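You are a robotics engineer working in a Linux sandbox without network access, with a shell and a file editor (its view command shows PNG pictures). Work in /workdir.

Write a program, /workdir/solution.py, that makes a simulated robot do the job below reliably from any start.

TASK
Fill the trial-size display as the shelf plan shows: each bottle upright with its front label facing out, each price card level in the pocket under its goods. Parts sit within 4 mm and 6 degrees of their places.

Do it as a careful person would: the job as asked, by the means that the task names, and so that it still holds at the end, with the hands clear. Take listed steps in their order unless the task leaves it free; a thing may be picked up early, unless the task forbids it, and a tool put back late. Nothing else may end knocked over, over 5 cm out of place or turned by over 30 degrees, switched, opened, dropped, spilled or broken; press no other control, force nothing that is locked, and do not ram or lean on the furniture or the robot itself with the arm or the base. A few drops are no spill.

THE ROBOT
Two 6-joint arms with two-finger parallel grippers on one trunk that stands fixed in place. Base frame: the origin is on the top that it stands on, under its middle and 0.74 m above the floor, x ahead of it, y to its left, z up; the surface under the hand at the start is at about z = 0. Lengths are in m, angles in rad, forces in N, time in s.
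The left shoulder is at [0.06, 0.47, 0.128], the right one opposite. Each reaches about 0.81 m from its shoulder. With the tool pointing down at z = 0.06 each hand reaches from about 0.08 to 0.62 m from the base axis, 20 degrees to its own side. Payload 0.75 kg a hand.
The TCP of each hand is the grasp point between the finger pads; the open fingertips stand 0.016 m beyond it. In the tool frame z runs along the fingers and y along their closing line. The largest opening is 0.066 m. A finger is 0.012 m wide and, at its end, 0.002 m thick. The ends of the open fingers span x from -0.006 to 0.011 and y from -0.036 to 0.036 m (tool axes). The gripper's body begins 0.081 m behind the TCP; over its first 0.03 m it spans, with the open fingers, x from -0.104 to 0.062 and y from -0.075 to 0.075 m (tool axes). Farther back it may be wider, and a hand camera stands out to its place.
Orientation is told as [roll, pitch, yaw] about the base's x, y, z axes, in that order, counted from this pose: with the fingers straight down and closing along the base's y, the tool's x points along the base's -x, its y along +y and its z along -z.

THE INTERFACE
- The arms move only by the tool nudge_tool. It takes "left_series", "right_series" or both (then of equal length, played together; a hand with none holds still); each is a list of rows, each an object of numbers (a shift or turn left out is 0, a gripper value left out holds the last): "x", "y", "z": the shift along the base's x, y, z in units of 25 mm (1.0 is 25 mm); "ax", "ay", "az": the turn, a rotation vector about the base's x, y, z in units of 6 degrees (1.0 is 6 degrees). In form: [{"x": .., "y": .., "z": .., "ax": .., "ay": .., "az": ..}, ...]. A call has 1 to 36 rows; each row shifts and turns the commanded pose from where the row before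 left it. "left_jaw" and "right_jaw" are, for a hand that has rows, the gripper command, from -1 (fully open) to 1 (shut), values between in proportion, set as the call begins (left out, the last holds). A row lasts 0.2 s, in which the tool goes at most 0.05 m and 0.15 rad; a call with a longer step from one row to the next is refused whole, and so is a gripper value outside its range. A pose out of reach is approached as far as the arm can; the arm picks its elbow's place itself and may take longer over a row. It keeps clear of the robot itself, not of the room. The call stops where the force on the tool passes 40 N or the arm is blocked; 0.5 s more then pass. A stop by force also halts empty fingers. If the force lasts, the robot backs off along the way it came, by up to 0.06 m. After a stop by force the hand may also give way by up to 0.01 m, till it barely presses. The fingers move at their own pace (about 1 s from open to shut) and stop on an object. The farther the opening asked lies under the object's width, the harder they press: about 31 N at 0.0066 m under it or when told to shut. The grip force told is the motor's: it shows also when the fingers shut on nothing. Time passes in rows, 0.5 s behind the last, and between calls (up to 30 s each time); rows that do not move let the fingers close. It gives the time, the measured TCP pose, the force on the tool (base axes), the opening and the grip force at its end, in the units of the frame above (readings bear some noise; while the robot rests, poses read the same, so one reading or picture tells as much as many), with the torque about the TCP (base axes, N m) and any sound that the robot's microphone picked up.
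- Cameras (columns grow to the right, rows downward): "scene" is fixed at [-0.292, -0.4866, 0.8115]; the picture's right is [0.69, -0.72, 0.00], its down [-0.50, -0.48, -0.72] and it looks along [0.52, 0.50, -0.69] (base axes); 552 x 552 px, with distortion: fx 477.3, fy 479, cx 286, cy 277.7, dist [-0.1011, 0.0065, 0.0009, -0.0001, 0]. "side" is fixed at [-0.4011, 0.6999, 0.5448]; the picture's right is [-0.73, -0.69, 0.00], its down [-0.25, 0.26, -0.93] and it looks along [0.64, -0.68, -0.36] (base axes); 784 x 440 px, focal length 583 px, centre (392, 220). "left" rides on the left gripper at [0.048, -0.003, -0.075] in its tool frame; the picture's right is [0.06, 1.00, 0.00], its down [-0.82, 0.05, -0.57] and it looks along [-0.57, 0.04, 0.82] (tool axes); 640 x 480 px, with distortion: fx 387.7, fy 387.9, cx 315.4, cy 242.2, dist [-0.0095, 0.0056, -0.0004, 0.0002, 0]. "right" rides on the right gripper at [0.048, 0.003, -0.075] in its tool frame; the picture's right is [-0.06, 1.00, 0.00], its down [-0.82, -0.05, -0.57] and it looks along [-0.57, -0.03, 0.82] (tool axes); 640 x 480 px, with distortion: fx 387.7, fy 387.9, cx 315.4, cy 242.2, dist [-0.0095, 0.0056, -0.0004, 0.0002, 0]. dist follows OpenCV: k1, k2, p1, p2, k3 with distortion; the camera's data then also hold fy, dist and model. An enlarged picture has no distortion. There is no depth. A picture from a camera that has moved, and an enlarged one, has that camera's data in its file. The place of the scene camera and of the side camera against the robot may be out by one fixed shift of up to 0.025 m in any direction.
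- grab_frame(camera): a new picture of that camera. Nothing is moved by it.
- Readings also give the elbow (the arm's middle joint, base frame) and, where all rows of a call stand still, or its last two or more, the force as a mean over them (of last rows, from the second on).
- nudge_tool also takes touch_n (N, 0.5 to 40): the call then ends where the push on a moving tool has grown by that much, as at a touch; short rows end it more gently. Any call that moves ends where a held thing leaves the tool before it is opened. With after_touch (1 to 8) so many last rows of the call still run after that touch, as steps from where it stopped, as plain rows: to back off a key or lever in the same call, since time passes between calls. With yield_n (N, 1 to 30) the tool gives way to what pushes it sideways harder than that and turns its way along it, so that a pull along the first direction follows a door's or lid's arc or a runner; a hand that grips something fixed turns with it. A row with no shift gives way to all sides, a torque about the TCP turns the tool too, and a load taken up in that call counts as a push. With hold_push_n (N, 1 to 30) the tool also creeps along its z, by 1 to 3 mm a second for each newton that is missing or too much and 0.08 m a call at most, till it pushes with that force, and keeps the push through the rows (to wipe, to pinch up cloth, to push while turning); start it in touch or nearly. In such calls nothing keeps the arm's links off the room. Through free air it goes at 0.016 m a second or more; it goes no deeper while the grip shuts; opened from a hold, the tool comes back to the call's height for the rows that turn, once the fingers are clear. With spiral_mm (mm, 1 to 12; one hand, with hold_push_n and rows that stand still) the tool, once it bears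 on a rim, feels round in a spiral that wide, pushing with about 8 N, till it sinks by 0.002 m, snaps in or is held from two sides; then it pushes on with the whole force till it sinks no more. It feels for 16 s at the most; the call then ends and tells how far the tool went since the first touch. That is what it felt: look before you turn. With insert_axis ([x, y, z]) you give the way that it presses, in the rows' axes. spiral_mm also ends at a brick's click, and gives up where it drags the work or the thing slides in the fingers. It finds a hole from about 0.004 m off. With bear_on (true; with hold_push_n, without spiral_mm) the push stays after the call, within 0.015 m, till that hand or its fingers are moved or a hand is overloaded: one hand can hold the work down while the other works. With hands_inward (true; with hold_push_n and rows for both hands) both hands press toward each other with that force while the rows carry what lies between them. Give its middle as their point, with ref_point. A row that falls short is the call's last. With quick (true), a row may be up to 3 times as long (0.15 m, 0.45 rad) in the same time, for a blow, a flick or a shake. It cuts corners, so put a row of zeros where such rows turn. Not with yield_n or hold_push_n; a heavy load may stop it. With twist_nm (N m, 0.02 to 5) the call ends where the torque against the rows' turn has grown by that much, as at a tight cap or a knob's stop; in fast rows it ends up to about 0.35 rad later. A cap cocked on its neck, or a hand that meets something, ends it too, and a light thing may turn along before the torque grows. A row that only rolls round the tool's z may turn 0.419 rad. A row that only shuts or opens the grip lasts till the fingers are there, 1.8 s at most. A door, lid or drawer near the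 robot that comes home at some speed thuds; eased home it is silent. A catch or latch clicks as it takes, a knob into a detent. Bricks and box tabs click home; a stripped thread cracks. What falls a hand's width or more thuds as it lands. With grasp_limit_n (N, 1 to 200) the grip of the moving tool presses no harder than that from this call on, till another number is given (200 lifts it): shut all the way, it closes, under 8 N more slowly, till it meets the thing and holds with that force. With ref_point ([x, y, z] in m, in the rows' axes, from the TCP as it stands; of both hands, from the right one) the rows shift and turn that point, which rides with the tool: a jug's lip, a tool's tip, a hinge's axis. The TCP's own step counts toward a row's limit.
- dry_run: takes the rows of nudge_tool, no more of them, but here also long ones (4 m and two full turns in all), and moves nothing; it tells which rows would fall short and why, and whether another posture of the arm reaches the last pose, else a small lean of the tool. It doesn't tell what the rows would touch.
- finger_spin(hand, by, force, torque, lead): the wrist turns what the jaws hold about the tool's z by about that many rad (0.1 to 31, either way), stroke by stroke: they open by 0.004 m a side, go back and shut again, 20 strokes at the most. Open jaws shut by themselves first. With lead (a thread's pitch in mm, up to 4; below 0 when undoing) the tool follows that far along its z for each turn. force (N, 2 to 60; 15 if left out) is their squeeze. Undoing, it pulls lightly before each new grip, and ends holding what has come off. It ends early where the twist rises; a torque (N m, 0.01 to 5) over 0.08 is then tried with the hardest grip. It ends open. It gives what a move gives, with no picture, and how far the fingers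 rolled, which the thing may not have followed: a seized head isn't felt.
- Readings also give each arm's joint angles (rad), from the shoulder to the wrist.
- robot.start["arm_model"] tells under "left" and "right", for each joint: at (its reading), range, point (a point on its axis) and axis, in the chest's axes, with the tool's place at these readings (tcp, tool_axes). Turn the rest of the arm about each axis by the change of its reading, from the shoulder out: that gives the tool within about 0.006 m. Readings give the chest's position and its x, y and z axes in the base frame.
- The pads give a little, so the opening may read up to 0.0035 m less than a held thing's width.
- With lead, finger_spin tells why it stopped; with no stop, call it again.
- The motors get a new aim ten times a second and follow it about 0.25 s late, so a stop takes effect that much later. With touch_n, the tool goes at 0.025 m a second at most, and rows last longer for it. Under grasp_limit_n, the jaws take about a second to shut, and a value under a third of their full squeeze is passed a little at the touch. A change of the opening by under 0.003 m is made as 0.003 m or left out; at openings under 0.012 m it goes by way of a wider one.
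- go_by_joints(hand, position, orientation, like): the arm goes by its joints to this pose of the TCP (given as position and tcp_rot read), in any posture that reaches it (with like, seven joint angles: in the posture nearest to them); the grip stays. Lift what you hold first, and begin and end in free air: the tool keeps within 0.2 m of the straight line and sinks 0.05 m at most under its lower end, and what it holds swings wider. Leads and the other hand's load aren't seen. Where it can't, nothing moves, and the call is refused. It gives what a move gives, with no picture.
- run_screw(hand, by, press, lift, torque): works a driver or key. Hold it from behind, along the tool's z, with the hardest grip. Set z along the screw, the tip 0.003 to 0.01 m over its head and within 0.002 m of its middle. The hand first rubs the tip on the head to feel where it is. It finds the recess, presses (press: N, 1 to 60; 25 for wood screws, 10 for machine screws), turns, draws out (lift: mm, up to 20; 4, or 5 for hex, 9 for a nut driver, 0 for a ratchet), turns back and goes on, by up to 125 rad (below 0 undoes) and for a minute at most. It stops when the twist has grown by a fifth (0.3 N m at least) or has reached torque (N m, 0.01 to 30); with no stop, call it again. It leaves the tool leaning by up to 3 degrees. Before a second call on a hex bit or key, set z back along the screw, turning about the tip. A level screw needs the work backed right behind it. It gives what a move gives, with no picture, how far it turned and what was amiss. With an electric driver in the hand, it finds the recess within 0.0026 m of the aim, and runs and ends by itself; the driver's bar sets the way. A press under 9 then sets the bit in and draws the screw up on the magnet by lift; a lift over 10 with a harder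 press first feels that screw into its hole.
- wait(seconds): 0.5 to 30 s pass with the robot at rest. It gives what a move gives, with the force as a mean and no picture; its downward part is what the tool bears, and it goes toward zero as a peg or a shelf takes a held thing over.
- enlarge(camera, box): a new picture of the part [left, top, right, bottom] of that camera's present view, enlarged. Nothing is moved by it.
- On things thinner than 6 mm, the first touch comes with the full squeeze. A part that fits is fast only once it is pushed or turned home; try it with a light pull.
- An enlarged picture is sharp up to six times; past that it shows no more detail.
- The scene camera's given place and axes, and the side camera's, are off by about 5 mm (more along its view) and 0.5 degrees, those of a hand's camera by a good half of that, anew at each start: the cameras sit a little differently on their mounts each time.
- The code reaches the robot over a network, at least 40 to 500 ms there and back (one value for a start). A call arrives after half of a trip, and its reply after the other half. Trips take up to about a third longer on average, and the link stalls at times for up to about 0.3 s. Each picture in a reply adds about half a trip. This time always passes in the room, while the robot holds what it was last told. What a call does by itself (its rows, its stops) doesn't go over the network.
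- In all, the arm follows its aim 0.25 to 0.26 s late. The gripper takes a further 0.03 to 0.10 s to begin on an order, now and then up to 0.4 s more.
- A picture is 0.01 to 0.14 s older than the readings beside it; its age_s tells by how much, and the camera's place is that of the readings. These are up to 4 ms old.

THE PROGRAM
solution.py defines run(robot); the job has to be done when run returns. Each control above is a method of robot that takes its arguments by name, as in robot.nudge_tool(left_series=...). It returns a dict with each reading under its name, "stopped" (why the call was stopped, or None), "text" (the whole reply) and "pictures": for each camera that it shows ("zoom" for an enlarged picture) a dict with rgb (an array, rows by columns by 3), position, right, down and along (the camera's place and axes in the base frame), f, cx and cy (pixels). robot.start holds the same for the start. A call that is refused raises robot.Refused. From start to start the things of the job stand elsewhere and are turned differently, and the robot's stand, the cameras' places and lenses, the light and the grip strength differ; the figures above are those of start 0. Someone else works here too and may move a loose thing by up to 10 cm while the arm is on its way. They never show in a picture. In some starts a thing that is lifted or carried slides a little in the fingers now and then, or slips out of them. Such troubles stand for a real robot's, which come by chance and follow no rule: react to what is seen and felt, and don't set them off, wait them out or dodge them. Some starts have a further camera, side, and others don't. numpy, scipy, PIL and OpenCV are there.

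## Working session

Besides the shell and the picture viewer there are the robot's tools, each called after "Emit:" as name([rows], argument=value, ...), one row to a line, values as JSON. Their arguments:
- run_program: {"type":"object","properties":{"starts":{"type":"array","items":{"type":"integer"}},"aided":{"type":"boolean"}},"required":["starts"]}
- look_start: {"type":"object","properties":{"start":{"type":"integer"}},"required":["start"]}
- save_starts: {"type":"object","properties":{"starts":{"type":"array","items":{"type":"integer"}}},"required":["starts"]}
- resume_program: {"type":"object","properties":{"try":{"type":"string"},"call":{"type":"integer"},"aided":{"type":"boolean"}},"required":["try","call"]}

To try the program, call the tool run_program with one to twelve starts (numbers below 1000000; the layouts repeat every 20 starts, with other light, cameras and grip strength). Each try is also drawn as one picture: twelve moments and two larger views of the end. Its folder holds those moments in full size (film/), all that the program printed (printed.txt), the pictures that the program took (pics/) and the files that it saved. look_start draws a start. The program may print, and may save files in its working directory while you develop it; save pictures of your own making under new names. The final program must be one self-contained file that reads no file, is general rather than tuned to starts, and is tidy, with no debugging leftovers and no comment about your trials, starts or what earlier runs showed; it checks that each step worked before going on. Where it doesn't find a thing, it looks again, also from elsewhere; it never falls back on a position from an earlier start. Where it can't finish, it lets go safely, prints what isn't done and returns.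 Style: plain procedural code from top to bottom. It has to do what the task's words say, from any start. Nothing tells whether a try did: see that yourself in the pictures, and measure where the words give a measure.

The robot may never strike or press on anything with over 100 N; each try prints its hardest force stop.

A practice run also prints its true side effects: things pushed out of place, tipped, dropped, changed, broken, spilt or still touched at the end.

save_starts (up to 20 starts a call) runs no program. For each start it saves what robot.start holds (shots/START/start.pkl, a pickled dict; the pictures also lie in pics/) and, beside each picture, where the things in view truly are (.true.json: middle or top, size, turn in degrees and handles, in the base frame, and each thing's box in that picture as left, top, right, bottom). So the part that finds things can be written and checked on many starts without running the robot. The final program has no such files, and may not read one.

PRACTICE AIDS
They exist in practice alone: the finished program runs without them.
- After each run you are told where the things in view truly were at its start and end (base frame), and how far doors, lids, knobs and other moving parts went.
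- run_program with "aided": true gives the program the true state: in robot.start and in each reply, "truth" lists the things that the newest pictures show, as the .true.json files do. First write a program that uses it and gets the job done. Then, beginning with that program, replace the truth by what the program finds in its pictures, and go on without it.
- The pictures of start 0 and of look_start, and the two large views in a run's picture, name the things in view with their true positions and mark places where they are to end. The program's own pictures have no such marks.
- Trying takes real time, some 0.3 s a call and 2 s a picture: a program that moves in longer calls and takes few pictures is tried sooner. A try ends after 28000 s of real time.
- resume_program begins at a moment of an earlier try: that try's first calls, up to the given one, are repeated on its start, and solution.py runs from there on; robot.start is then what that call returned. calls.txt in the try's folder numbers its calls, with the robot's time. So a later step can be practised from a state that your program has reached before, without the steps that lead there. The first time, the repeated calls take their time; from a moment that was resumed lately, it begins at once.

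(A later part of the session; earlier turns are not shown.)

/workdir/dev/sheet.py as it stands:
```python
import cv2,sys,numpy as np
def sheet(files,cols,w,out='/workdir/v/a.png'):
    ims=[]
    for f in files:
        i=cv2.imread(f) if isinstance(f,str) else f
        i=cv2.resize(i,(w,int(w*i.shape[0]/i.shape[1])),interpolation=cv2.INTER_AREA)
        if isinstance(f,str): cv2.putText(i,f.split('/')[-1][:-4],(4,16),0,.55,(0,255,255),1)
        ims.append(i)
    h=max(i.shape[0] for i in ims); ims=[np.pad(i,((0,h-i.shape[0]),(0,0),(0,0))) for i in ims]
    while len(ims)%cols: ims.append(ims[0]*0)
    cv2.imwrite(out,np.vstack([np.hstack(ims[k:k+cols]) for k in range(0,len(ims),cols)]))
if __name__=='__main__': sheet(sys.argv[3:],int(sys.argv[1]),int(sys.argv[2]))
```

```bash
cd /workdir && cat src/g_parts.py
```

```text
# ---------------------------------------------------------------- finding and measuring the parts

CONVINCING, PLAIN = .5, .7
# Round the display, in mm: its clear pockets, the wall behind it, and on the right the other work with its leaning leaflet.
NO_GO = [[(-77, -180, 0), (-68, 180, 41)], [(320, -900, 0), (600, 900, 900)], [(-500, -900, 0), (500, -405, 100)],
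         [(100, -900, 0), (500, -460, 200)], [(150, -900, 0), (500, -460, 275)]]
# The space from which the arms keep while a bottle may stand anywhere.
UNKNOWN = Record(T=pose(), model=Record(boxes=np.array([[(.1, -1, 0), (1, 1, .2)]])))
# A lane's three places, in the order in which they are filled: sort, x and z in mm.
ROWS = [('card', -72.7, 11.3), ('bottle', 43.1, 71.2), ('bottle', -24.9, 41)]


def among(thing, things):
    return any(thing is each for each in things)


def is_card(part):
    return part.sort == 'card'


def is_lying(T):
    return T[2, 2] < .8


def is_upright(T):
    return T[2, 2] > .97


def middle_of(part):
    return apply(part.T, part.model.middle)[0]


def surface_of(thing, count=36):
    """Rows of point, normal and colour, spread over the thing, in the base frame."""
    rows = thing.model.spots[::len(thing.model.spots) // count + 1]
    return np.hstack([apply(thing.T, rows[:, :3]), rows[:, 3:6] @ thing.T[:3, :3].T, rows[:, 6:]])


def shown(rows, view, boxes):
    """Which of these rows of point and normal face the camera and are in its sight."""
    return ((unit(view.T[:3, 3] - rows[:, :3]) * rows[:, 3:6]).sum(1) > .2) & in_sight(view, rows[:, :3], boxes)


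def colour_score(thing, views, boxes):
    """How well the pictures have the thing's colours where it should show."""
    rows = surface_of(thing, 200)
    values = np.concatenate([look_up(colour_maps(view)[0], seen[:, 6].astype(int), apply(inverse(view.T), seen[:, :3]), view)
                             for view in views for seen in [rows[shown(rows, view, boxes)]]])
    return values.sum() / (np.count_nonzero(values) + 8)


def front_out(bottle, views, boxes):
    """How surely a bottle's front label is on the side where its pose has it; below 0 for the other way round."""
    evidence = 0
    for view in views:
        for mark in bottle.model.marks:
            dark, light = points = apply(bottle.T, mark.points)
            ray = view.T[:3, 3] - dark.mean(0)
            facing = mark.normals @ bottle.T[:3, :3].T @ unit(ray)
            seen = (facing > .3).all(0) & in_sight(view, dark, boxes) & in_sight(view, light, boxes)
            if seen.sum() > 3:
                dark, light = sample(view.rgb, project(view, points[:, seen])).mean((1, 2))
                sharpness = min(view.focal[0] / length(ray) * facing[0, seen].mean() / 700, 1)
                evidence += mark.weight * seen.mean() * sharpness * np.interp(dark / (light + 1), mark.shades, (1, -1))
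    return evidence


def refit(world, part, views, start, expected, covariance):
    """A stand-in for the part, fitted to the pictures from the pose start on, and scored by how well it suits them."""
    others = solids(world, part)
    for view in views:
        colour_maps(view)
    found = Record(model=part.model, T=start, views=[Record(**vars(view)) for view in views])
    fit([found], found.views, [(found, expected, covariance)] + [(view, view.T, view.covariance) for view in found.views],
        (5, 3, 2, 1.3, .8), others)
    if is_card(part):
        found.front = 1
        found.score = .55 * (quality(found) + max(found.support[:, 1] / (found.support[:, 0] + 15)))
    else:
        boxes = box_set(others)
        found.front = front_out(found, found.views, boxes)
        found.score = .5 * quality(found) / part.model.crisp + .5 * colour_score(found, found.views, boxes) + .1 * np.tanh(found.front)
        found.score *= has_room(world, part, found.T[None])[0]
    return found


def has_room(world, part, poses):
    """In which of these poses the bottle would not be inside something else."""
    core = balls_at([(0, 0, 25), (0, 0, 80)], 0)
    return room_around(moved_balls(poses, core), obstacles(world, part), ROBOT_BALLS) > 11 * MM


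def at_rest(part, T):
    """How far a part at rest may be from the pose T in which it was roughly found."""
    return spread(3, 2, 2, 1.5) if is_card(part) else spread(8, .7, .5, 12) if is_upright(T) else spread(8, 2, 15, 10)


def turned_round(T):
    return T @ pose(axes=about(2, np.pi))


def best_of(findings):
    return max(findings, key=lambda found: found.score, default=Record(score=0))


def weighed(found):
    """The finding, with its score lowered if it meets hardly more edge points than it would by chance."""
    in_view, met = found.support.sum(0)
    found.score *= np.interp(met - .2 * in_view, (15, 60), (.3, 1))
    return found


def hunt(world, bottle, views, seeds, scatter):
    """The most convincing pose of the bottle that the pictures offer near these seeds."""
    best, by_colour = best_of([]), colour_judge(bottle.model.spots, views, [world.board])

    def judge(poses, rough):
        return by_colour(poses, rough) - ~has_room(world, bottle, poses)

    for T, colours in search(judge, seeds, 8, .05, scatter):
        if colours > max(best.score - .6, 0):
            starts = [T, turned_round(T)]
            if is_lying(T):
                starts += [start @ pose(shift * UP, about(1, np.pi)) for start in starts for shift in (.115, .135)]
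            for start in starts:
                best = best_of([best, weighed(refit(world, bottle, views, start, start, at_rest(bottle, start) + scatter))])
    return best


def lying(part, x, y):
    """Poses in which the bottle lies on the top with its middle on this grid."""
    depth, width, _ = part.model.boxes[0, 1]
    rests = [pose(np.hypot(depth * np.cos(roll), width * np.sin(roll)) * UP, about(1, np.pi / 2) @ about(2, roll))
             @ pose(-part.model.middle[0]) for roll in np.arange(0, 180, 45 if width == depth else 90) * DEG]
    return np.vstack([standing(x, y, np.arange(0, 360, 20) * DEG) @ rest for rest in rests])


def on_steps(world, poses):
    """These poses, raised where they are over a step of the display."""
    x, y, _ = apply(inverse(world.display.T), poses[:, :3, 3]).T
    return raised(poses, sum(z * MM * (abs(x - middle * MM) < 34 * MM) for _, middle, z in ROWS[1:]) * (abs(y) < .18))


def find_bottle(world, bottle, views, near=None):
    """Look for the bottle, standing, lying or leaning on something, all over the top or round near."""
    low, high = ((.03, -.56), (.63, .6)) if near is None else (near[:2] - .14, near[:2] + .14)
    x, y = [np.arange(a, b, .012) for a, b in zip(low, high)]
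    found = hunt(world, bottle, views, on_steps(world, standing(x, y, np.arange(0, 180, 30) * DEG)), spread(7, 0, 0, 12))
    if found.score < PLAIN:
        found = best_of([found, hunt(world, bottle, views, lying(bottle, x[::2], y[::2]), spread(10, 0, 0, 8))])
    if 0 < found.score < CONVINCING + .1:
        middles = apply(found.T, bottle.model.middle) + rng.normal(0, .02, (20000, 3))
        seeds = pose(middles, Rotation.from_quat(rng.normal(size=(20000, 4))).as_matrix()) @ pose(-bottle.model.middle[0])
        found = best_of([found, hunt(world, bottle, views, seeds, spread(7, 7, 8, 8))])
    return found


def find_card(world, card, views):
    """Look for a card that stands, perhaps askew, in the rail or in a pocket."""
    y, z, roll = grid(np.arange(-.2, .2, .006), np.arange(0, .031, .006), np.arange(-30, 31, 7.5) * DEG).T
    shifts = pose(np.c_[0 * y, y, z], about(0, roll))
    seeds = np.vstack([world.rail.T @ pose(4 * MM * UP) @ shifts,
                       world.display.T @ pose(np.array([ROWS[0][1], 0, ROWS[0][2]]) * MM) @ shifts])
    scatter = np.diag(np.square([MM, 3 * MM, 3 * MM, 4 * DEG, DEG, 0]))
    offers = search(colour_judge(np.vstack([card.model.spots, card.model.patch]), views), seeds, 4, .03, scatter)
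    found = [refit_widely(world, card, views, T, spread(3, 3, 4, 1.5), 3) for T, _ in offers]
    patch = Record(spots=card.model.patch)
    return best_of([each for each in found
                    if any(colour_score(Record(T=each.T, model=patch), [view], box_set([])) > .3 for view in each.views)])


def refit_widely(world, part, views, expected, covariance, tries=5):
    """The best of several fits that start at and round the expected pose."""
    steps = rng.multivariate_normal(np.zeros(6), covariance, tries) * (np.arange(tries) > 0)[:, None]
    return best_of([refit(world, part, views, start, expected, covariance) for start in nudged(expected, steps)])


def set_right(world, view):
    """Correct the view's pose by the display, if enough of that shows in it."""
    display, told, covariance = world.display, view.T, view.covariance
    fit([display], [view], [(view, told, covariance)], [3, 2, 1.3, .8, .5], solids(world))
    if display.support[0, 0] > 300 and quality(display) < .45:
        view.T = told
        search_camera(view, display, solids(world))
        fit([display], [view], [(view, view.T, 4 * covariance)], [.8, .5], solids(world))
    if display.support[0, 1] < 40 or quality(display) < .45:
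        view.T, view.covariance = told, covariance
    elif display.support[0, 1] > 120 and world.cameras[view.name].arm:
        learn(world, view)
    view.covariance = view.covariance + spread(.25, .25, .03, .03)
    return view


def look_closer(world, arm, targets, radius, views):
    """Add to the views a picture of these points from a good place for this arm's camera."""
    park(world, other_arm(world, arm))
    turn_camera_to(world, arm, targets)
    views.append(set_right(world, take(world, arm.name, targets[:, :3].mean(0), radius)))


def pictures_of(world, part, arm):
    """A wide picture from this arm's camera, and enlarged ones from all others that have the part in sight."""
    rows, boxes = surface_of(part), box_set(solids(world, part))
    names = [name for name in usable_cameras(world) if name != arm.name and shown(rows, blank_view(world, name), boxes).sum() > 2]
    return [set_right(world, view) for view in [take(world, arm.name)] + [take(world, name, middle_of(part), .13) for name in names]]


def locate(world, part, views):
    """The best finding of a part at rest: where it was last seen, or else near there."""
    found = refit_widely(world, part, views, part.T, at_rest(part, part.T), 3)
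    if found.front < -.2:
        found = best_of([found, refit_widely(world, part, views, turned_round(part.T), at_rest(part, part.T), 3)])
    if found.score < PLAIN:
        rival = find_card(world, part, views) if is_card(part) else find_bottle(world, part, views, part.T[:3, 3])
        if rival.score > found.score + .05 and (rival.front > .3 or length(middle_of(rival) - middle_of(found)) > 8 * MM):
            found = rival
    return found


def look_from_above(world, arm, targets, radius, views):
    """Look closer, but keep high enough for a bottle whose place is not known."""
    park_both(world)
    world.no_go.append(UNKNOWN)
    attempt(look_closer, world, arm, targets, radius, views)
    park_both(world)
    world.no_go.pop()


def examine(world, part, views):
    """Look at the part, from close by if need be, until it is plain where it is and which way it faces."""
    views, seen = list(views), False
    for arm in 2 * sorted(world.arms, key=lambda arm: -arm.side * part.T[1, 3]):
        found = locate(world, part, views)
        if found.score > CONVINCING:
            part.T, seen = found.T, True
        if found.score > PLAIN and found.front > .4:
            break
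        attempt(look_closer if seen or is_card(part) else look_from_above, world, arm, surface_of(part), .16, views)
    return seen


def kinds_by_colour(world, patches, views):
    """Which kind of goods each of four patches (pose, spots) stands for by its colour; None if that isn't clear."""
    boxes = box_set(all_bottles(world) + [world.display])
    suits = np.array([[colour_score(Record(T=T, model=Record(spots=np.c_[rows[:, :6], [COLOURS.index(spec.colour)] * len(rows)])),
                                    views, boxes) for spec in BOTTLES.values()] for T, rows in patches])
    second, best = sorted(permutations(range(4)), key=lambda order: suits[range(4), order].sum())[-2:]
    clear = suits[range(4), best].sum() - suits[range(4), second].sum() > .4 and suits[range(4), best].min() > .1
    return [list(BOTTLES)[k] for k in best] if clear else None


def find_fixture(model, views, x, scatter):
    seeds = standing(x, np.arange(-.4, .45, .015), np.arange(-30, 31, 3) * DEG)
    return Record(model=model, T=search(colour_judge(model.spots, views), seeds, 3, .05, scatter)[0][0])


def new_part(kind, sort, T):
    model = bottle_model(BOTTLES[kind]) if sort == 'bottle' else card_model(BOTTLES[kind].colour)
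    return Record(name=kind + ' ' + sort, kind=kind, sort=sort, model=model, T=T, failures=[])


def lacking(world, kind, sort):
    return sum((part.kind, part.sort) == (kind, sort) for part in world.parts) < sum(row[0] == sort for row in ROWS)


def add_lacking(world, sort, find, views):
    """Search these pictures for the parts of this sort that are not yet known."""
    for kind in BOTTLES:
        while lacking(world, kind, sort) and (found := find(world, new_part(kind, sort, None), views)).score > CONVINCING:
            world.parts.append(new_part(kind, sort, found.T))


def find_bottles(world, views):
    """Search the whole top, with more and more pictures, until two bottles of each kind are known."""
    known = len(world.parts)
    for x in (.15, .45, .3, .2, .5, None):
        add_lacking(world, 'bottle', find_bottle, views)
        if x is None or not any(lacking(world, kind, 'bottle') for kind in BOTTLES):
            break
        for arm in world.arms:
            patch = grid([x - .07, x, x + .07], world.display.T[1, 3] + arm.side * np.arange(.2, .4, .06), [.06])
            look_from_above(world, arm, np.c_[patch, np.tile(UP, (len(patch), 1))], 1, views)
    for bottle in world.parts[known:]:
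        examine(world, bottle, views)


def find_cards(world):
    """Look at the cards in the rail from close by, and tell them apart by their colour patches."""
    slots = world.rail.T @ pose(world.rail.model.slots)
    cards = [Record(sort='card', model=card_model('goods'), T=T) for T in slots]
    views = []
    for order in (1, -1, 1):
        for arm, pair in zip(world.arms[::order], (cards[:2], cards[2:])):
            faces = np.vstack([surface_of(card) for card in pair])
            attempt(look_closer, world, arm, faces[faces[:, 2] > .03], .11, views)
        found = [refit_widely(world, card, views, card.T, at_rest(card, card.T)) for card in cards]
        kinds = kinds_by_colour(world, [(each.T, each.model.patch) for each in found], views)
        if kinds and min(map(quality, found)) > .3:
            break
    world.parts += [new_part(kind, 'card', each.T) for kind, each in zip(kinds or [], found) if quality(each) > .25]
    add_lacking(world, 'card', find_card, views)


def read_plan(world, views):
    """Find the shelf plan, and work out each part's place from the order of the bottles drawn on it."""
    for arm in world.arms + [None]:
        board = world.board = find_fixture(board_model(), views, np.arange(.3, .65, .015), spread(10, 0, 0, 3))
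        world.fixtures = [world.display, board]
        kinds = kinds_by_colour(world, [(board.T, rows) for rows in board.model.drawings], views)
        if kinds:
            break
        if not arm:
            raise Trouble('the shelf plan cannot be read')
        attempt(look_closer, world, arm, surface_of(board), .3, views)
    for kind, y in zip(kinds, (135, 45, -45, -135)):
        for row, (sort, x, z) in enumerate(ROWS):
            world.places.append(Record(sort=sort, kind=kind, row=row, T=world.display.T @ pose(np.array([x, y, z]) * MM),
                                       part=None, tries=0))


def find_things(world, views):
    read_plan(world, views)
    world.rail = find_fixture(rail_model(), views, np.arange(.05, .5, .008), spread(8, 0, 0, 1.5))
    fit([world.rail], views, [(world.rail, world.rail.T, spread(15, .5, .1, 2))], (8, 5, 3, 2, 1.3), [world.display])
    world.fixtures.append(world.rail)
    world.no_go = [Record(T=world.display.T, model=Record(boxes=np.array(NO_GO) * MM))]
    find_bottles(world, views)
    find_cards(world)
    sides = [part.T[1, 3] for part in world.parts]
    world.span = min(sides), max(sides)


def all_pictures(world):
    """Pictures of the whole top from every camera, with the arms out of the way."""
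    park_both(world)
    retry_cameras(world)
    return [set_right(world, take(world, name, world.display.T[:3, 3], .45)) for name in usable_cameras(world)]


def find_again(world, part, views):
    """Find a part that may have moved; one that cannot be found any more is struck off."""
    if not examine(world, part, views):
        world.parts = [other for other in world.parts if other is not part]
        if not is_card(part):
            find_bottles(world, all_pictures(world))


def miss(part, place):
    """How far the part is from the place, in shares of what is allowed; a card's lean, which its pocket limits, counts half."""
    middle = pose(part.model.middle[0])
    step = offset(part.T @ middle, place.T @ middle) * [1, 1, 1, 1, .5 if is_card(part) else 1, 1]
    return max(length(step[:3]) / (4 * MM), length(step[3:]) / (6 * DEG))


def check(world, parts, views, tolerance):
    """Find anew those of the parts that the pictures do not show as they were left."""
    for part in parts:
        found = refit(world, part, views, part.T, part.T, at_rest(part, part.T))
        if found.support[:, 0].sum() > 50 and (found.score < .4 or found.front < -.5 or miss(part, found) > tolerance):
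            find_again(world, part, views)


def all_bottles(world):
    return [part for part in world.parts if not is_card(part)]


def loose_bottles(world):
    return [part for part in all_bottles(world) if not among(part, [place.part for place in world.places])]


def watch(world, bottles):
    """See that these bottles still stand where they stood."""
    check(world, bottles, all_pictures(world), 3)


def inspect(world):
    """Look the filled display over from both sides."""
    views, faces = [], np.vstack([surface_of(part, 8) for part in world.parts])
    for arm in world.arms:
        attempt(look_closer, world, arm, faces[(faces[:, 1] - world.display.T[1, 3]) * arm.side > 0], .16, views)
    add_lacking(world, 'card', find_card, views)
    check(world, [part for part in world.parts if is_card(part)], views, .6)
    views += all_pictures(world)
    find_bottles(world, views)
    check(world, all_bottles(world), views, .6)
```

```bash
cd /workdir && cat src/e_motion.py; cat mk.sh; cat dev/lg.sh
```

```text
# ---------------------------------------------------------------- keeping clear

def chain(start, end, radii):
    """Balls of these radii (mm), evenly spread from start to end."""
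    points = np.moveaxis(np.linspace(start, end, len(radii)), 0, -2)
    return np.concatenate([points, np.broadcast_to(np.array(radii)[:, None] * MM, points.shape[:-1] + (1,))], -1)


def moved_balls(T, balls):
    points = apply(T, balls[:, :3])
    return np.concatenate([points, np.broadcast_to(balls[:, 3:], points.shape[:-1] + (1,))], -1)


HAND_BALLS = np.vstack([balls_at(grid([-4, 19], np.linspace(-58, 58, 6), [-97]), 20),
                        balls_at([(-80, 0, -108), (-45, 0, -110), (50, 0, -84), (0, 0, -140)], [34, 28, 16, 38])])
ROBOT_BALLS = np.vstack([chain((0, 0, .02), (-.005, 0, .08), [58, 45]), chain((-.015, 0, .13), (-.14, 0, .63), [30] * 12),
                         *[chain(shoulder * [1, 1, -.2], shoulder, [115, 70, 60]) for shoulder in SHOULDERS.values()]])

# The robot keeps the left hand 10 mm from these upright cylinders round its trunk and the arm's foot: x, y, radius and height.
# For the right hand they are mirrored.
BARRED = np.array([(0, 0, 50, 40), (-3, 0, 29, 100), (-20, 0, 18, 180), (-42, 0, 14, 270), (60, 470, 108, 74), (60, 470, 38, 158)]) * MM


def hand_balls(gap):
    fingers = [(x, side * (gap / 2 / MM + y), z, radius) for side in (-1, 1)
               for x, y, z, radius in ((4, 1.5, 11, 5.5), (5, 2.5, 1, 8), (5, 4, -14, 11), (6, 7, -34, 15), (7, 11, -60, 20))]
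    return np.vstack([np.array(fingers) * MM, HAND_BALLS])


def arm_balls(arm, q, gap):
    elbow, wrist, _ = elbow_and_wrist(arm.name, q + arm.errors[:6])
    links = chain(wrist + arm.errors[6:9], elbow + arm.errors[6:9], [48, 45, 38, 32, 35, 45, 68])
    return np.concatenate([moved_balls(true_tool(arm, q), hand_balls(gap)), links], -2)


def robot_balls(arms):
    balls = [ROBOT_BALLS]
    for arm in arms:
        shoulder, q = SHOULDERS[arm.name] + arm.errors[6:9], arm.q + arm.errors[:6]
        corner = shoulder + about(2, q[0]) @ about(1, q[1]) @ (UPPER_ARM * UP)
        balls += [arm_balls(arm, arm.q, arm.gap), chain(shoulder, corner, [40, 38, 36, 36, 36, 36, 40, 50])]
    return np.vstack(balls)


def room_around(balls, boxes, others):
    """For each set of balls, its least distance from the top, from the boxes and from the other balls."""
    frames, corners = boxes
    flat = balls.reshape(-1, 4).astype(np.float32)
    nearest = flat[:, 2].copy()
    for frame, (low, high) in zip(frames.astype(np.float32), corners.astype(np.float32)):
        local = frame[:3, :3] @ flat[:, :3].T + frame[:3, 3:]
        outside = np.maximum(np.maximum(low[:, None] - local, local - high[:, None]), 0)
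        nearest = np.minimum(nearest, np.sqrt((outside * outside).sum(0)))
    others = others.astype(np.float32)
    for first in range(0, len(flat), 10000):
        part = slice(first, first + 10000)
        squares = (flat[part, :3] ** 2).sum(1)[:, None] - 2 * flat[part, :3] @ others[:, :3].T + (others[:, :3] ** 2).sum(1)
        nearest[part] = np.minimum(nearest[part], (np.sqrt(abs(squares)) - others[:, 3]).min(1))
    return (nearest - flat[:, 3]).reshape(balls.shape[:-1]).min(-1)


def room_by_robot(arm, q, gap):
    """How much nearer to itself the robot, which goes by its readings, would let the hand go at each of these."""
    x, y, z, radius = np.moveaxis(moved_balls(tool_for(arm.name, q), hand_balls(gap)), -1, 0)[..., None]
    aside = np.hypot(x - BARRED[:, 0], arm.side * y - BARRED[:, 1]) - BARRED[:, 2]
    return (np.hypot(np.maximum(aside, 0), np.maximum(z - BARRED[:, 3], 0)) - radius).min((-2, -1)) - 10 * MM


def solids(world, but=None):
    return [thing for thing in world.fixtures + world.parts if thing is not but]


def obstacles(world, but=None):
    return box_set(solids(world, but) + world.no_go)


def clearance(world, arm, q):
    """How much room the arm and what it holds would have at each of these joint readings."""
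    balls = arm_balls(arm, q, arm.gap)
    if arm.held:
        balls = np.concatenate([balls, moved_balls(true_tool(arm, q) @ arm.grip, arm.held.model.balls)], -2)
    room = room_around(balls, obstacles(world, arm.held), robot_balls([other_arm(world, arm)]))
    return np.minimum(room, room_by_robot(arm, q, arm.gap))


def other_arm(world, arm):
    return world.arms[world.arms[0] is arm]


def play(q):
    """How far the joints are from the ends of their ranges."""
    return np.minimum(q - JOINT_RANGES[:, 0], JOINT_RANGES[:, 1] - q).min(-1)


def joint_line(start, end):
    return np.linspace(start, end, int(length((end - start) * LEVERS) / .012) + 3)


def toll(room):
    """How many times its length a way counts where it leaves this much room."""
    return 1 + (1.3 * MARGIN / np.maximum(room, 2 * MM)) ** 3


def waypoints(arm, ends, count):
    """Joint readings, scattered over the space between and round these two, through which a way might lead."""
    tools = true_tool(arm, ends)
    low, high = tools[:, :3, 3].min(0) - (.22, .12, .03), tools[:, :3, 3].max(0) + (.08, .12, .2)
    between = true_tool(arm, ends[0] + rng.random((count, 1)) * (ends[1] - ends[0]))
    between[:, :3, 3] = rng.uniform(low, high, (count, 3))
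    close = [nudged(tool, rng.normal(size=(count // 12, 6)) * [.025, .025, .025, .06, .06, .1] + [0, 0, .04, 0, 0, 0]) for tool in tools]
    above = [raised(tool, np.arange(.02, .2, .02)) for tool in tools]
    q = readings_for(arm, np.vstack([nudged(between, rng.normal(size=(count, 6)) * [0, 0, 0, .2, .2, .25]), *close, *above]))
    return q[play(q) > 0]


def cheapest_way(nodes, pairs, guesses, cost, hop):
    """The cheapest way from the first node to the second over these pairs, whose guessed costs are checked as needed."""
    costs, checked = dict(zip(map(tuple, np.sort(pairs)), guesses)), set()
    for _ in range(400):
        graph = csr_matrix((np.fromiter(costs.values(), float) + hop, np.transpose(list(costs))), (len(nodes),) * 2)
        distances, previous = dijkstra(graph, False, 1, return_predecessors=True)
        if distances[0] > 1e5:
            break
        way = [0]
        while way[-1] != 1:
            way.append(previous[way[-1]])
        fresh = {(min(pair), max(pair)) for pair in zip(way, way[1:])} - checked
        if not fresh:
            return nodes[way]
        costs.update({pair: cost(*nodes[list(pair)]) for pair in fresh})
        checked |= fresh
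    return None


def route(world, arm, goal):
    """Joint readings that lead from where the arm is to goal, by a way that is short and roomy."""
    ends = np.array([arm.q, goal])
    room = clearance(world, arm, ends)
    if room[1] < -6 * MM or play(goal) < -.1:
        raise Trouble('the %s arm cannot get there' % arm.name)

    def least(q, margin, widening):
        return np.minimum((room - 2 * MM + widening * length((q[:, None] - ends) * LEVERS)).min(1), margin)

    def cost(start, end):
        q = joint_line(start, end)
        gaps = clearance(world, arm, q)
        return length((end - start) * LEVERS) * toll(gaps).mean() + 1e6 * (gaps < least(q, 6 * MM, .05)).any()

    direct = joint_line(*ends)
    if (clearance(world, arm, direct) > least(direct, 2 * MARGIN, .3)).all():
        return [goal]
    for count in (2500, 6000, 12000):
        nodes = waypoints(arm, ends, count)
        gaps = clearance(world, arm, nodes)
        free = gaps > least(nodes, 6 * MM, .05)
        nodes, tolls = np.vstack([ends, nodes[free]]), toll(np.r_[room, gaps[free]])
        spans, neighbours = cKDTree(nodes * LEVERS).query(nodes * LEVERS, range(2, min(len(nodes), 16) + 1))
        pairs = np.column_stack([np.repeat(np.arange(len(nodes)), neighbours.shape[1]), neighbours.ravel()])
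        way = cheapest_way(nodes, pairs, spans.ravel() * tolls[pairs].mean(1), cost, .005)
        if way is not None:
            way = np.vstack([ends, way[1:-1]])
            pairs = np.column_stack(np.triu_indices(len(way), 1))
            return cheapest_way(way, pairs, length((way[pairs[:, 0]] - way[pairs[:, 1]]) * LEVERS), cost, .08)[1:]
    raise Trouble('no free way for the %s arm' % arm.name)


# ---------------------------------------------------------------- moving

def take_readings(world, reply):
    for arm in world.arms:
        arm.q, arm.gap = joints_for(arm.name, read_tool(reply, arm.name)), reply[arm.name + '_finger_gap']
        if arm.held:
            arm.held.T = true_tool(arm, arm.q) @ arm.grip


def command(world, arm, rows, **options):
    reply = world.robot.nudge_tool(**{arm.name + '_series': rows}, **options)
    take_readings(world, reply)
    arm.force = length(reply[arm.name + '_contact_force'])
    if reply['stopped'] or any('out of reach' in key for key in reply):
        arm.aim, arm.sag = read_tool(reply, arm.name), USUAL_SAG
        raise Trouble('the %s arm stopped: %s' % (arm.name, reply['stopped'] or 'out of reach'))


def send(world, arm, aims):
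    """Command the arm to these joint readings, one after the other."""
    rows = []
    for aim in tool_for(arm.name, np.array(aims)):
        step, arm.aim = offset(aim, arm.aim), aim
        parts = int(max(length(step[:3]) / .048, length(step[3:]) / .14)) + 1
        rows += [dict(zip(('x', 'y', 'z', 'ax', 'ay', 'az'), map(float, step / parts / ROW_UNITS)))] * parts
    for first in range(0, len(rows), 36):
        command(world, arm, rows[first:first + 36])


def drive(world, arm, path, speed):
    """Ease the arm along these closely spaced joint readings, leading each joint by its sag and its friction."""
    tools = tool_for(arm.name, path)
    steps = offset(tools[1:], tools[:-1])
    marks = np.r_[0, np.cumsum(np.maximum(length(steps[:, :3]) / .032, length(steps[:, 3:]) / .1))]
    order = np.arange(int(marks[-1] / speed) + 3)
    shares = np.cumsum(np.minimum(np.minimum(order + 1, len(order) - order), 3))
    q, slack, aims = arm.q, 0, []
    for mark in shares / shares[-1] * marks[-1]:
        last, q = q, np.array([np.interp(mark, marks, joint) for joint in path.T])
        slack = np.clip(slack + (q - last) / .002, -1, 1)
        aims.append(q + arm.sag + FRICTION * slack)
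    send(world, arm, aims + aims[-1:] * 3 + [q + arm.sag])
    arm.sag = np.clip(arm.sag + (q - arm.q) * np.clip(marks[-1] / 3, .55, .9), -.09, .09)


def back_off(world, arm):
    """Take the hand from the edge of the barred space, in one step toward where there is most room."""
    q = readings_for(arm, pose(20 * MM * unit(rng.normal(size=(300, 3)))) @ true_tool(arm, arm.q))
    send(world, arm, [q[np.argmax(clearance(world, arm, q) - (play(q) < 0))] + arm.sag] * 3)


def travel_to_readings(world, arm, goal):
    arm.fix = pose()
    if room_by_robot(arm, arm.q, arm.gap) < MM:
        back_off(world, arm)
    for q in route(world, arm, goal):
        path = np.linspace(arm.q, q, 40)
        drive(world, arm, path, np.clip(clearance(world, arm, path).min() / .035, .3, .7 if arm.held else .9))


def travel(world, arm, T):
    arm.fix = pose()
    travel_to_readings(world, arm, readings_for(arm, T))


def glide(world, arm, T, speed=.25):
    """Move the tool in a straight line."""
    now = true_tool(arm, arm.q)
    path = readings_for(arm, nudged(now, np.outer(np.linspace(0, 1, 12), offset(T, now))))
    if play(path[-1]) < min(-.12, play(arm.q)):
        raise Trouble('out of the %s arm\'s reach' % arm.name)
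    drive(world, arm, path, speed)


def settle(world, arm, T, within=.8 * MM):
    """Bring the tool to this pose, and correct what the soft joints leave over; it does not push on against something."""
    misses, sags = [], []
    for _ in range(6):
        misses.append(offset(T, true_tool(arm, arm.q)) * [1, 1, 1, .1, .1, .1])
        sags.append(arm.sag)
        if max(length(misses[-1].reshape(2, 3))) < within:
            break
        if len(misses) > 2 and length(misses[-1]) > 2 * MM and length(misses[-1] - misses[-3]) < .7 * MM:
            arm.sag = sags[-3]
            break
        if len(misses) > 1 and length(misses[-1]) > 4 * MM and arm.force > MORE_THAN_FRICTION:
            arm.sag = sags[0]
            raise Trouble('the %s hand meets something' % arm.name)
        glide(world, arm, T)


def set_fingers(world, arm, gap):
    command(world, arm, [{}] * 3, **{arm.name + '_jaw': float(1 - 2 * gap / OPEN)})
#!/bin/sh
cd /workdir; cat src/?_*.py "$@" > solution.py; python3 -m py_compile solution.py && rm -rf __pycache__
#!/bin/sh
# lg.sh run from to [width]
awk -v a=$2 -v b=$3 '$1>=a && $1<=b' /workdir/runs/$1/log.txt | grep -v "${SKIP:-settle\|  find\|fingers}" | sed 's/ sd \[[^]]*\]//; s/cleaner //; s/  */ /g; s/\[ /[/g; s/truetilt/tt/; s/ (the readings.*//; s/; the commanded.*//' | cut -c1-${4:-215}
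```

```bash
cd /workdir && ls runs | tail -30; for d in runs/046*; do echo "== $d"; grep -v '^$' $d/printed.txt | head -8 | cut -c1-200; done; cat dev/dbg.py | head -120
```

```text
042_start279
043_start277
044_start277
045_start217
045_start237
045_start245
045_start257
045_start262
045_start265
045_start268
045_start271
045_start276
045_start277
046_start281
046_start284
046_start285
046_start286
046_start288
046_start289
046_start291
046_start292
046_start293
046_start295
046_start297
046_start298
047_start289
047_start293
047_start295
047_start297
047_start298
== runs/046_start281
== runs/046_start284
== runs/046_start285
== runs/046_start286
== runs/046_start288
== runs/046_start289
deliver: out of the left arm's reach
Recovering from a mishap with the toilet cleaner bottle.
== runs/046_start291
pick: the disinfectant bottle is not to be seen where it was
Recovering from a mishap with the disinfectant bottle.
== runs/046_start292
== runs/046_start293
pick: the disinfectant card is not to be seen where it was
Recovering from a mishap with the disinfectant card.
== runs/046_start295
deliver: the floor cleaner bottle does not go where it should
Recovering from a mishap with the floor cleaner bottle.
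== runs/046_start297
pick: the floor cleaner card is not to be seen where it was
Recovering from a mishap with the floor cleaner card.
pick: the disinfectant card is not to be seen where it was
Recovering from a mishap with the disinfectant card.
== runs/046_start298
pick: the disinfectant card is not to be seen where it was
Recovering from a mishap with the disinfectant card.
pick: the bathroom cleaner card is not to be seen where it was
Recovering from a mishap with the bathroom cleaner card.


# ======== development hooks
import pickle, sys, time, traceback
LOG = []
def heading(T): return np.arctan2(-T[..., 0, 1], T[..., 1, 1])
DBG = Record(truth={}, n=0, t0=time.process_time(), time=0, out=open('log.txt', 'w'), tag='')
np.set_printoptions(linewidth=200, suppress=True, precision=1)
U6 = np.array([1e3] * 3 + [57.3] * 3)
def note(*a): print('%.0f' % DBG.time, *a, file=DBG.out, flush=True)
_print = print
def print(*a, **k):
    _print(*a, **k)
    if not k: note('PRINT', *a)
class Spy:
    def __init__(s, robot): s.robot, s.start = robot, robot.start; s.keep(robot.start)
    def keep(s, r):
        DBG.last = r; DBG.time = r.get('time', DBG.time); DBG.calls = getattr(DBG, 'calls', -1) + 1
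        if r.get('pictures'): DBG.now = r.get('truth') or []
        for k in r:
            if 'sound' in k or 'heard' in k: note('SOUND', k, r[k])
        if r.get('stopped') or any('reach' in k for k in r): note('STOP call', DBG.calls, r.get('stopped'), [(k, r[k]) for k in r if 'reach' in k or 'force' in k])
    def __getattr__(s, name):
        def call(**k):
            r = getattr(s.robot, name)(**k); s.keep(r); return r
        return call
_take = take
def take(world, name, middle=None, radius=0):
    v = _take(world, name, middle, radius); DBG.n += 1; v.n = DBG.n; v.truth = DBG.now; DBG.world = world
    cv2.imwrite('im%03d.jpg' % DBG.n, v.rgb[..., ::-1], [1, 93, cv2.IMWRITE_JPEG_SAMPLING_FACTOR, 0x111111])
    LOG.append(dict(n=DBG.n, name=name, T=v.T, focal=v.focal, centre=v.centre, balls=v.balls, covariance=v.covariance, q=getattr(v, 'q', None), time=DBG.time,
                    free=np.packbits(v.free), truth=DBG.now, tag=DBG.tag, display=world.display.T, call=DBG.calls, view=v,
                    arms={a.name: dict(q=a.q, gap=a.gap, errors=a.errors, mount=a.mount, held=a.held and a.held.name) for a in world.arms},
                    parts=[(p.sort, p.kind, p.T) for p in world.parts], fixtures=[f.T for f in world.fixtures]))
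    flush(9)
    return v
def flush(keep):
    for d in LOG[:max(len(LOG) - keep, 0)]:
        if 'view' in d: v = d.pop('view'); d.update(T1=v.T, cov1=v.covariance)
_settle = settle
def settle(world, arm, T, *a):
    c = DBG.calls; m0 = offset(true_tool(arm, arm.q), T) * U6; _settle(world, arm, T, *a)
    note('      settle', DBG.calls - c, m0, offset(true_tool(arm, arm.q), T) * U6, DBG.last.get(arm.name + '_contact_force'))
_set_fingers = set_fingers
def set_fingers(world, arm, gap):
    _set_fingers(world, arm, gap); note('      fingers %.1f -> %.1f' % (gap * 1e3, arm.gap * 1e3), DBG.last[arm.name + '_gripper_force'])
_choose = choose
def choose(world):
    t = time.process_time(); c = _choose(world)
    if c and hasattr(c, 'start'): note('SHOVE call', DBG.calls, c.part.name, c.arm.name, c.cost, middle_of(c.part) * 1e3, c.start[:3, 3] * 1e3, c.end[:3, 3] * 1e3)
    elif c:
        G = c.target @ c.grasp
        note('CARRY%s call' % (' RELAY' * bool(is_lying(c.target))), DBG.calls, c.part.name, c.arm.name, 'cost %.1f thick %.0f' % (c.cost, c.hold.thickness * 1e3), c.part.T[:3, 3] * 1e3, '->', c.target[:3, 3] * 1e3, 'az %.0f pitch %.0f' % (heading(G) / DEG, np.arctan2(-G[2, 0], -G[2, 2]) / DEG), 'cpu %.1f' % (time.process_time() - t))
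    else: note('NO CARRY')
    return c
_find_part = find_bottle
def find_bottle(world, part, views, near=None):
    t = time.process_time(); f = _find_part(world, part, views, near)
    note('  find', part.name, near is not None, describe(world, part, f, views), 'cpu %.1f' % (time.process_time() - t)); return f
def tell(what, world, part, f, views, expected):
    if not hasattr(f, 'T'): return note(what, 'nothing')
    note(what, getattr(part, 'name', 'slot'), describe(world, part, f, views), 'moved', offset(f.T, expected) * U6, 'sd', np.sqrt(np.diag(f.covariance)) * U6, ' '.join('%s%d/%d' % (v.name[:2], b, a) for v, (a, b) in zip(views, f.support)))
_refit = refit
def refit(world, part, views, *a):
    f = _refit(world, part, views, *a); DBG.fits = getattr(DBG, 'fits', []) + [(f, views)] if DBG.tag else []
    if sys._getframe(1).f_code.co_name == 'check': DBG.cs.append('%s %.2f/%.1f' % (part.kind[:2], f.score, miss(part, f)))
    if getattr(DBG, 'all', 0): tell('   inspect', world, part, f, views, part.T)
    return f
_locate = locate
def locate(world, part, views):
    f = _locate(world, part, views); tell('   locate', world, part, f, views, part.T); return f
_measure_held = measure_held
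def measure_held(world, carry):
    DBG.fits = []; T = carry.part.T; DBG.tag = carry.part.name + ' held'
    try: _measure_held(world, carry)
    finally:
        DBG.tag = ''
        if DBG.fits: f, views = min(DBG.fits, key=lambda e: (abs(e[0].T - carry.part.T).max() > 1e-9, -e[0].score)); tell('   held%d' % len(DBG.fits), world, carry.part, f, views, T); note('      to go', offset(f.T, carry.target) * U6)
def describe(world, part, f, views):
    if not hasattr(f, 'T'): return 'nothing'
    s = 'im%d-%d score %.2f q %.2f col %.2f front %.1f at %s %.0f tilt %.0f' % (views[0].n, views[-1].n, f.score, quality(f), colour_score(f, f.views, box_set(solids(world, part))), f.front, f.T[:3, 3] * 1e3, heading(f.T) / DEG, np.arccos(min(f.T[2, 2], 1)) / DEG)
    if not hasattr(DBG, 'y0'):
        ys = [t['centre'][1] - dy for d in LOG[:12] for t in d['truth'] for k, dy in (('disinfectant price', .138), ('bathroom cleaner price', .046), ('floor cleaner price', -.046), ('toilet cleaner price', -.138)) if k in t['name']]
        if ys: DBG.y0 = np.median(ys)
    ts = [t for v in views for t in v.truth if getattr(part, 'kind', 'trial') in t['name'] and part.sort in t['name']]
    if ts and hasattr(DBG, 'y0'):
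        F = world.display.T @ pose((-.3534, -DBG.y0, -.001)); mid = (inverse(F) @ f.T @ pose(part.model.middle[0]))
        t = min(ts, key=lambda t: length(mid[:3, 3] - t['centre']))
        s += ' | err %s yaw %.0f truetilt %d' % ((mid[:3, 3] - t['centre']) * 1e3, (heading(mid) / DEG - t['yaw'] - 90 + 180) % 360 - 180, t['tilt'])
    return s
_survey = survey
def survey(world):
    vs = _survey(world); note('survey', [(v.name, bool(v.sure)) for v in vs], world.display.T[:2, 3] * 1e3, '%.1f' % (heading(world.display.T) / DEG), [a.errors[:9] * 1e3 for a in world.arms]); return vs
def final(world):
    ts = {(t['name'], tuple(t['centre'])): t for n in world.cameras for t in take(world, n).truth if 'trial' in t['name']}.values()
    for p in world.places:
        t = min([t for t in ts if p.kind in t['name'] and p.sort in t['name']], key=lambda t: abs(t['centre'][0] - (.2808, .3973, .3293)[p.row]), default=None)
        y = (inverse(world.display.T) @ p.T)[1, 3]
        note('FINAL', p.kind, p.row, 'tries', p.tries, 'miss %.2f' % (miss(p.part, p) if p.part else 99), t and (np.array(t['centre'])[:2] - [(.2808, .3973, .3293)[p.row], y + DBG.y0]) * 1e3, t and (t['centre'][2], t['yaw'] + 90, t['tilt']))
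def attempt(step, *a):
    try: step(*a)
    except Exception as e:
        print('%s: %s' % (step.__name__, str(e)[:110]))
        if not isinstance(e, Trouble): traceback.print_exc(file=sys.stdout)
        return False
    return True
_check = check
def check(world, parts, views, tolerance):
    DBG.cs = []; _check(world, parts, views, tolerance); note('  watch', ' '.join(DBG.cs))
_inspect = inspect
def inspect(world):
    note('INSPECT'); DBG.all = True
    try: _inspect(world)
    finally: DBG.all = False
_find_again = find_again
def find_again(world, part, views):
    note('  AGAIN', part.name); a, DBG.all = getattr(DBG, 'all', 0), False
    try: _find_again(world, part, views)
    finally: DBG.all = a
_run = run
```

```bash
cd /workdir && head -c 900 runs/046_start289/calls.txt; echo; wc -l runs/046_start289/calls.txt; ls runs/046_start289 | head; cat dev/pp.py; grep -n "toilet" runs/047_start289/log.txt | grep CARRY | cut -c1-220
```

```text
1 5.9 s nudge_tool
2 10.9 s nudge_tool
3 10.9 s grab_frame
4 12.1 s wait
5 12.1 s grab_frame
6 13.2 s wait
7 13.3 s grab_frame
8 13.4 s grab_frame
9 21.1 s nudge_tool
10 22.1 s wait
11 22.2 s grab_frame
12 27.6 s nudge_tool
13 28.8 s wait
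14 28.9 s grab_frame
15 32.7 s nudge_tool
16 37.7 s nudge_tool
17 38.8 s wait
18 38.8 s grab_frame
19 44.3 s nudge_tool
20 45.4 s wait
21 45.5 s grab_frame
22 49.9 s nudge_tool
23 85.2 s nudge_tool
24 86.3 s wait
25 86.4 s grab_frame
26 98.5 s nudge_tool
27 105.9 s nudge_tool
28 108.4 s nudge_tool
29 109.5 s wait
30 109.5 s enlarge
31 116.4 s nudge_tool
32 122.5 s nudge_tool
33 129.0 s nudge_tool
34 130.3 s wait
35 130.4 s grab_frame
36 137.0 s nudge_tool
37 143.4 s nudge_tool
38 145.8 s nudge_tool
39 146.9 s wait
40 147.0 s grab_frame
41 150.9 s nudge_tool
42 156.4 s nudge_tool
43 157.6 s nudge_tool
44 165.4 s nudge_tool
45 166.2 s nudge_tool
46 168.3 
1018 runs/046_start289/calls.txt
calls.txt
film
film.png
pics
printed.txt
solution.py
import glob,os,sys
from sheet import sheet
run,a,b=sys.argv[1],float(sys.argv[2]),float(sys.argv[3])
calls=[l.split() for l in open(f'/workdir/runs/{run}/calls.txt')]
calls=[(int(c[0]),float(c[1])) for c in calls if c[3] in('grab_frame','enlarge')]
fs=sorted([f for f in glob.glob(f'/workdir/runs/{run}/pics/*.png') if not os.path.basename(f).startswith('000')],key=lambda f:int(os.path.basename(f).split('_')[0]))
sel=[(c,f) for c,f in zip(calls,fs) if a<c[1]<b][:int(sys.argv[4]) if len(sys.argv)>4 else 24]
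print(' '.join('%s@%d/c%d'%(os.path.basename(f)[:-4],c[1],c[0]) for c,f in sel))
sheet([f for c,f in sel],4 if len(sel)<17 else 6,360 if len(sel)<17 else 280)
66:356 CARRY call 153 toilet cleaner card right cost 2.3 thick 1 [201.7 -63.4   3.9] -> [281.7  30.2  11.3] az 90 pitch 7 cpu 0.0
157:791 CARRY call 411 toilet cleaner bottle left cost 1.4 thick 22 [302.3 408.5  -0.6] -> [397.5  30.1  71.2] az -60 pitch 15 cpu 0.0
267:1288 CARRY call 743 toilet cleaner bottle right cost 2.1 thick 22 [ 368.3 -170.9   -0.2] -> [329.5  30.1  41. ] az 45 pitch 22 cpu 0.0
```

```bash
cd /workdir && awk '$2>=860 && $2<=1060' runs/046_start289/calls.txt | tr '\n' ';' | sed 's/ s nudge_tool/n/g; s/ s wait/w/g; s/ s grab_frame/G/g; s/ s enlarge/E/g'; echo; cd dev && python3 pp.py 046_start289 880 1010 24
```

```text
447 862.1n;448 868.5n;449 875.1n;450 877.7n;451 882.5n;452 887.8n;453 888.9w;454 889.0G;455 889.1E;456 890.2w;457 890.2G;458 890.3E;459 893.9n;460 895.9n;461 898.3n;462 900.2n;463 902.2n;464 904.2n;465 906.2n;466 908.2n;467 909.2w;468 909.3G;469 909.4E;470 910.5w;471 910.6G;472 910.7E;473 913.2n;474 915.3n;475 917.3n;476 919.2n;477 921.5n;478 923.5n;479 924.6w;480 924.6G;481 924.7E;482 925.8w;483 925.9G;484 926.0E;485 928.7n;486 929.8w;487 929.9G;488 930.0E;489 931.1w;490 931.1G;491 931.3E;492 933.2n;493 935.8n;494 938.3n;495 945.9n;496 953.7n;497 958.9n;498 958.9E;499 960.1w;500 960.2G;501 961.4w;502 961.4G;503 961.6G;504 962.2E;505 963.4w;506 963.5G;507 964.7w;508 964.8G;509 964.9G;510 967.2n;511 975.0n;512 977.1n;513 978.2w;514 978.3G;515 978.4E;516 979.5w;517 979.5E;518 979.6E;519 982.0n;520 984.6n;521 987.0n;522 989.0n;523 990.5n;524 993.1n;525 1001.2n;526 1002.2n;527 1006.4n;528 1009.1n;529 1016.0n;530 1019.9n;531 1021.0w;532 1021.0G;533 1021.1E;534 1022.2w;535 1022.3G;536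 1022.4E;537 1025.3n;538 1027.7n;539 1029.7n;540 1031.6n;541 1033.6n;542 1035.6n;543 1037.6n;544 1038.6w;545 1038.7G;546 1038.8E;547 1039.9w;548 1040.0G;549 1040.1E;550 1042.5n;551 1044.5n;552 1046.5n;553 1048.7n;554 1049.7w;555 1049.8G;556 1049.9E;557 1051.0w;558 1051.1G;559 1051.2E;560 1054.1n;561 1055.2w;562 1055.3G;563 1055.4E;564 1056.5w;565 1056.6G;566 1056.7E;567 1058.8n;
501_left@889/c454 502_zoom@889/c455 504_right@890/c457 505_zoom@890/c458 515_left@909/c468 516_zoom@909/c469 518_right@910/c471 519_zoom@910/c472 527_left@924/c480 528_zoom@924/c481 530_right@925/c483 531_zoom@926/c484 535_left@929/c487 536_zoom@930/c488 538_right@931/c490 539_zoom@931/c491 546_zoom@958/c498 548_right@960/c500 550_left@961/c502 551_side@961/c503 552_zoom@962/c504 554_right@963/c506 556_left@964/c508 557_side@964/c509
```

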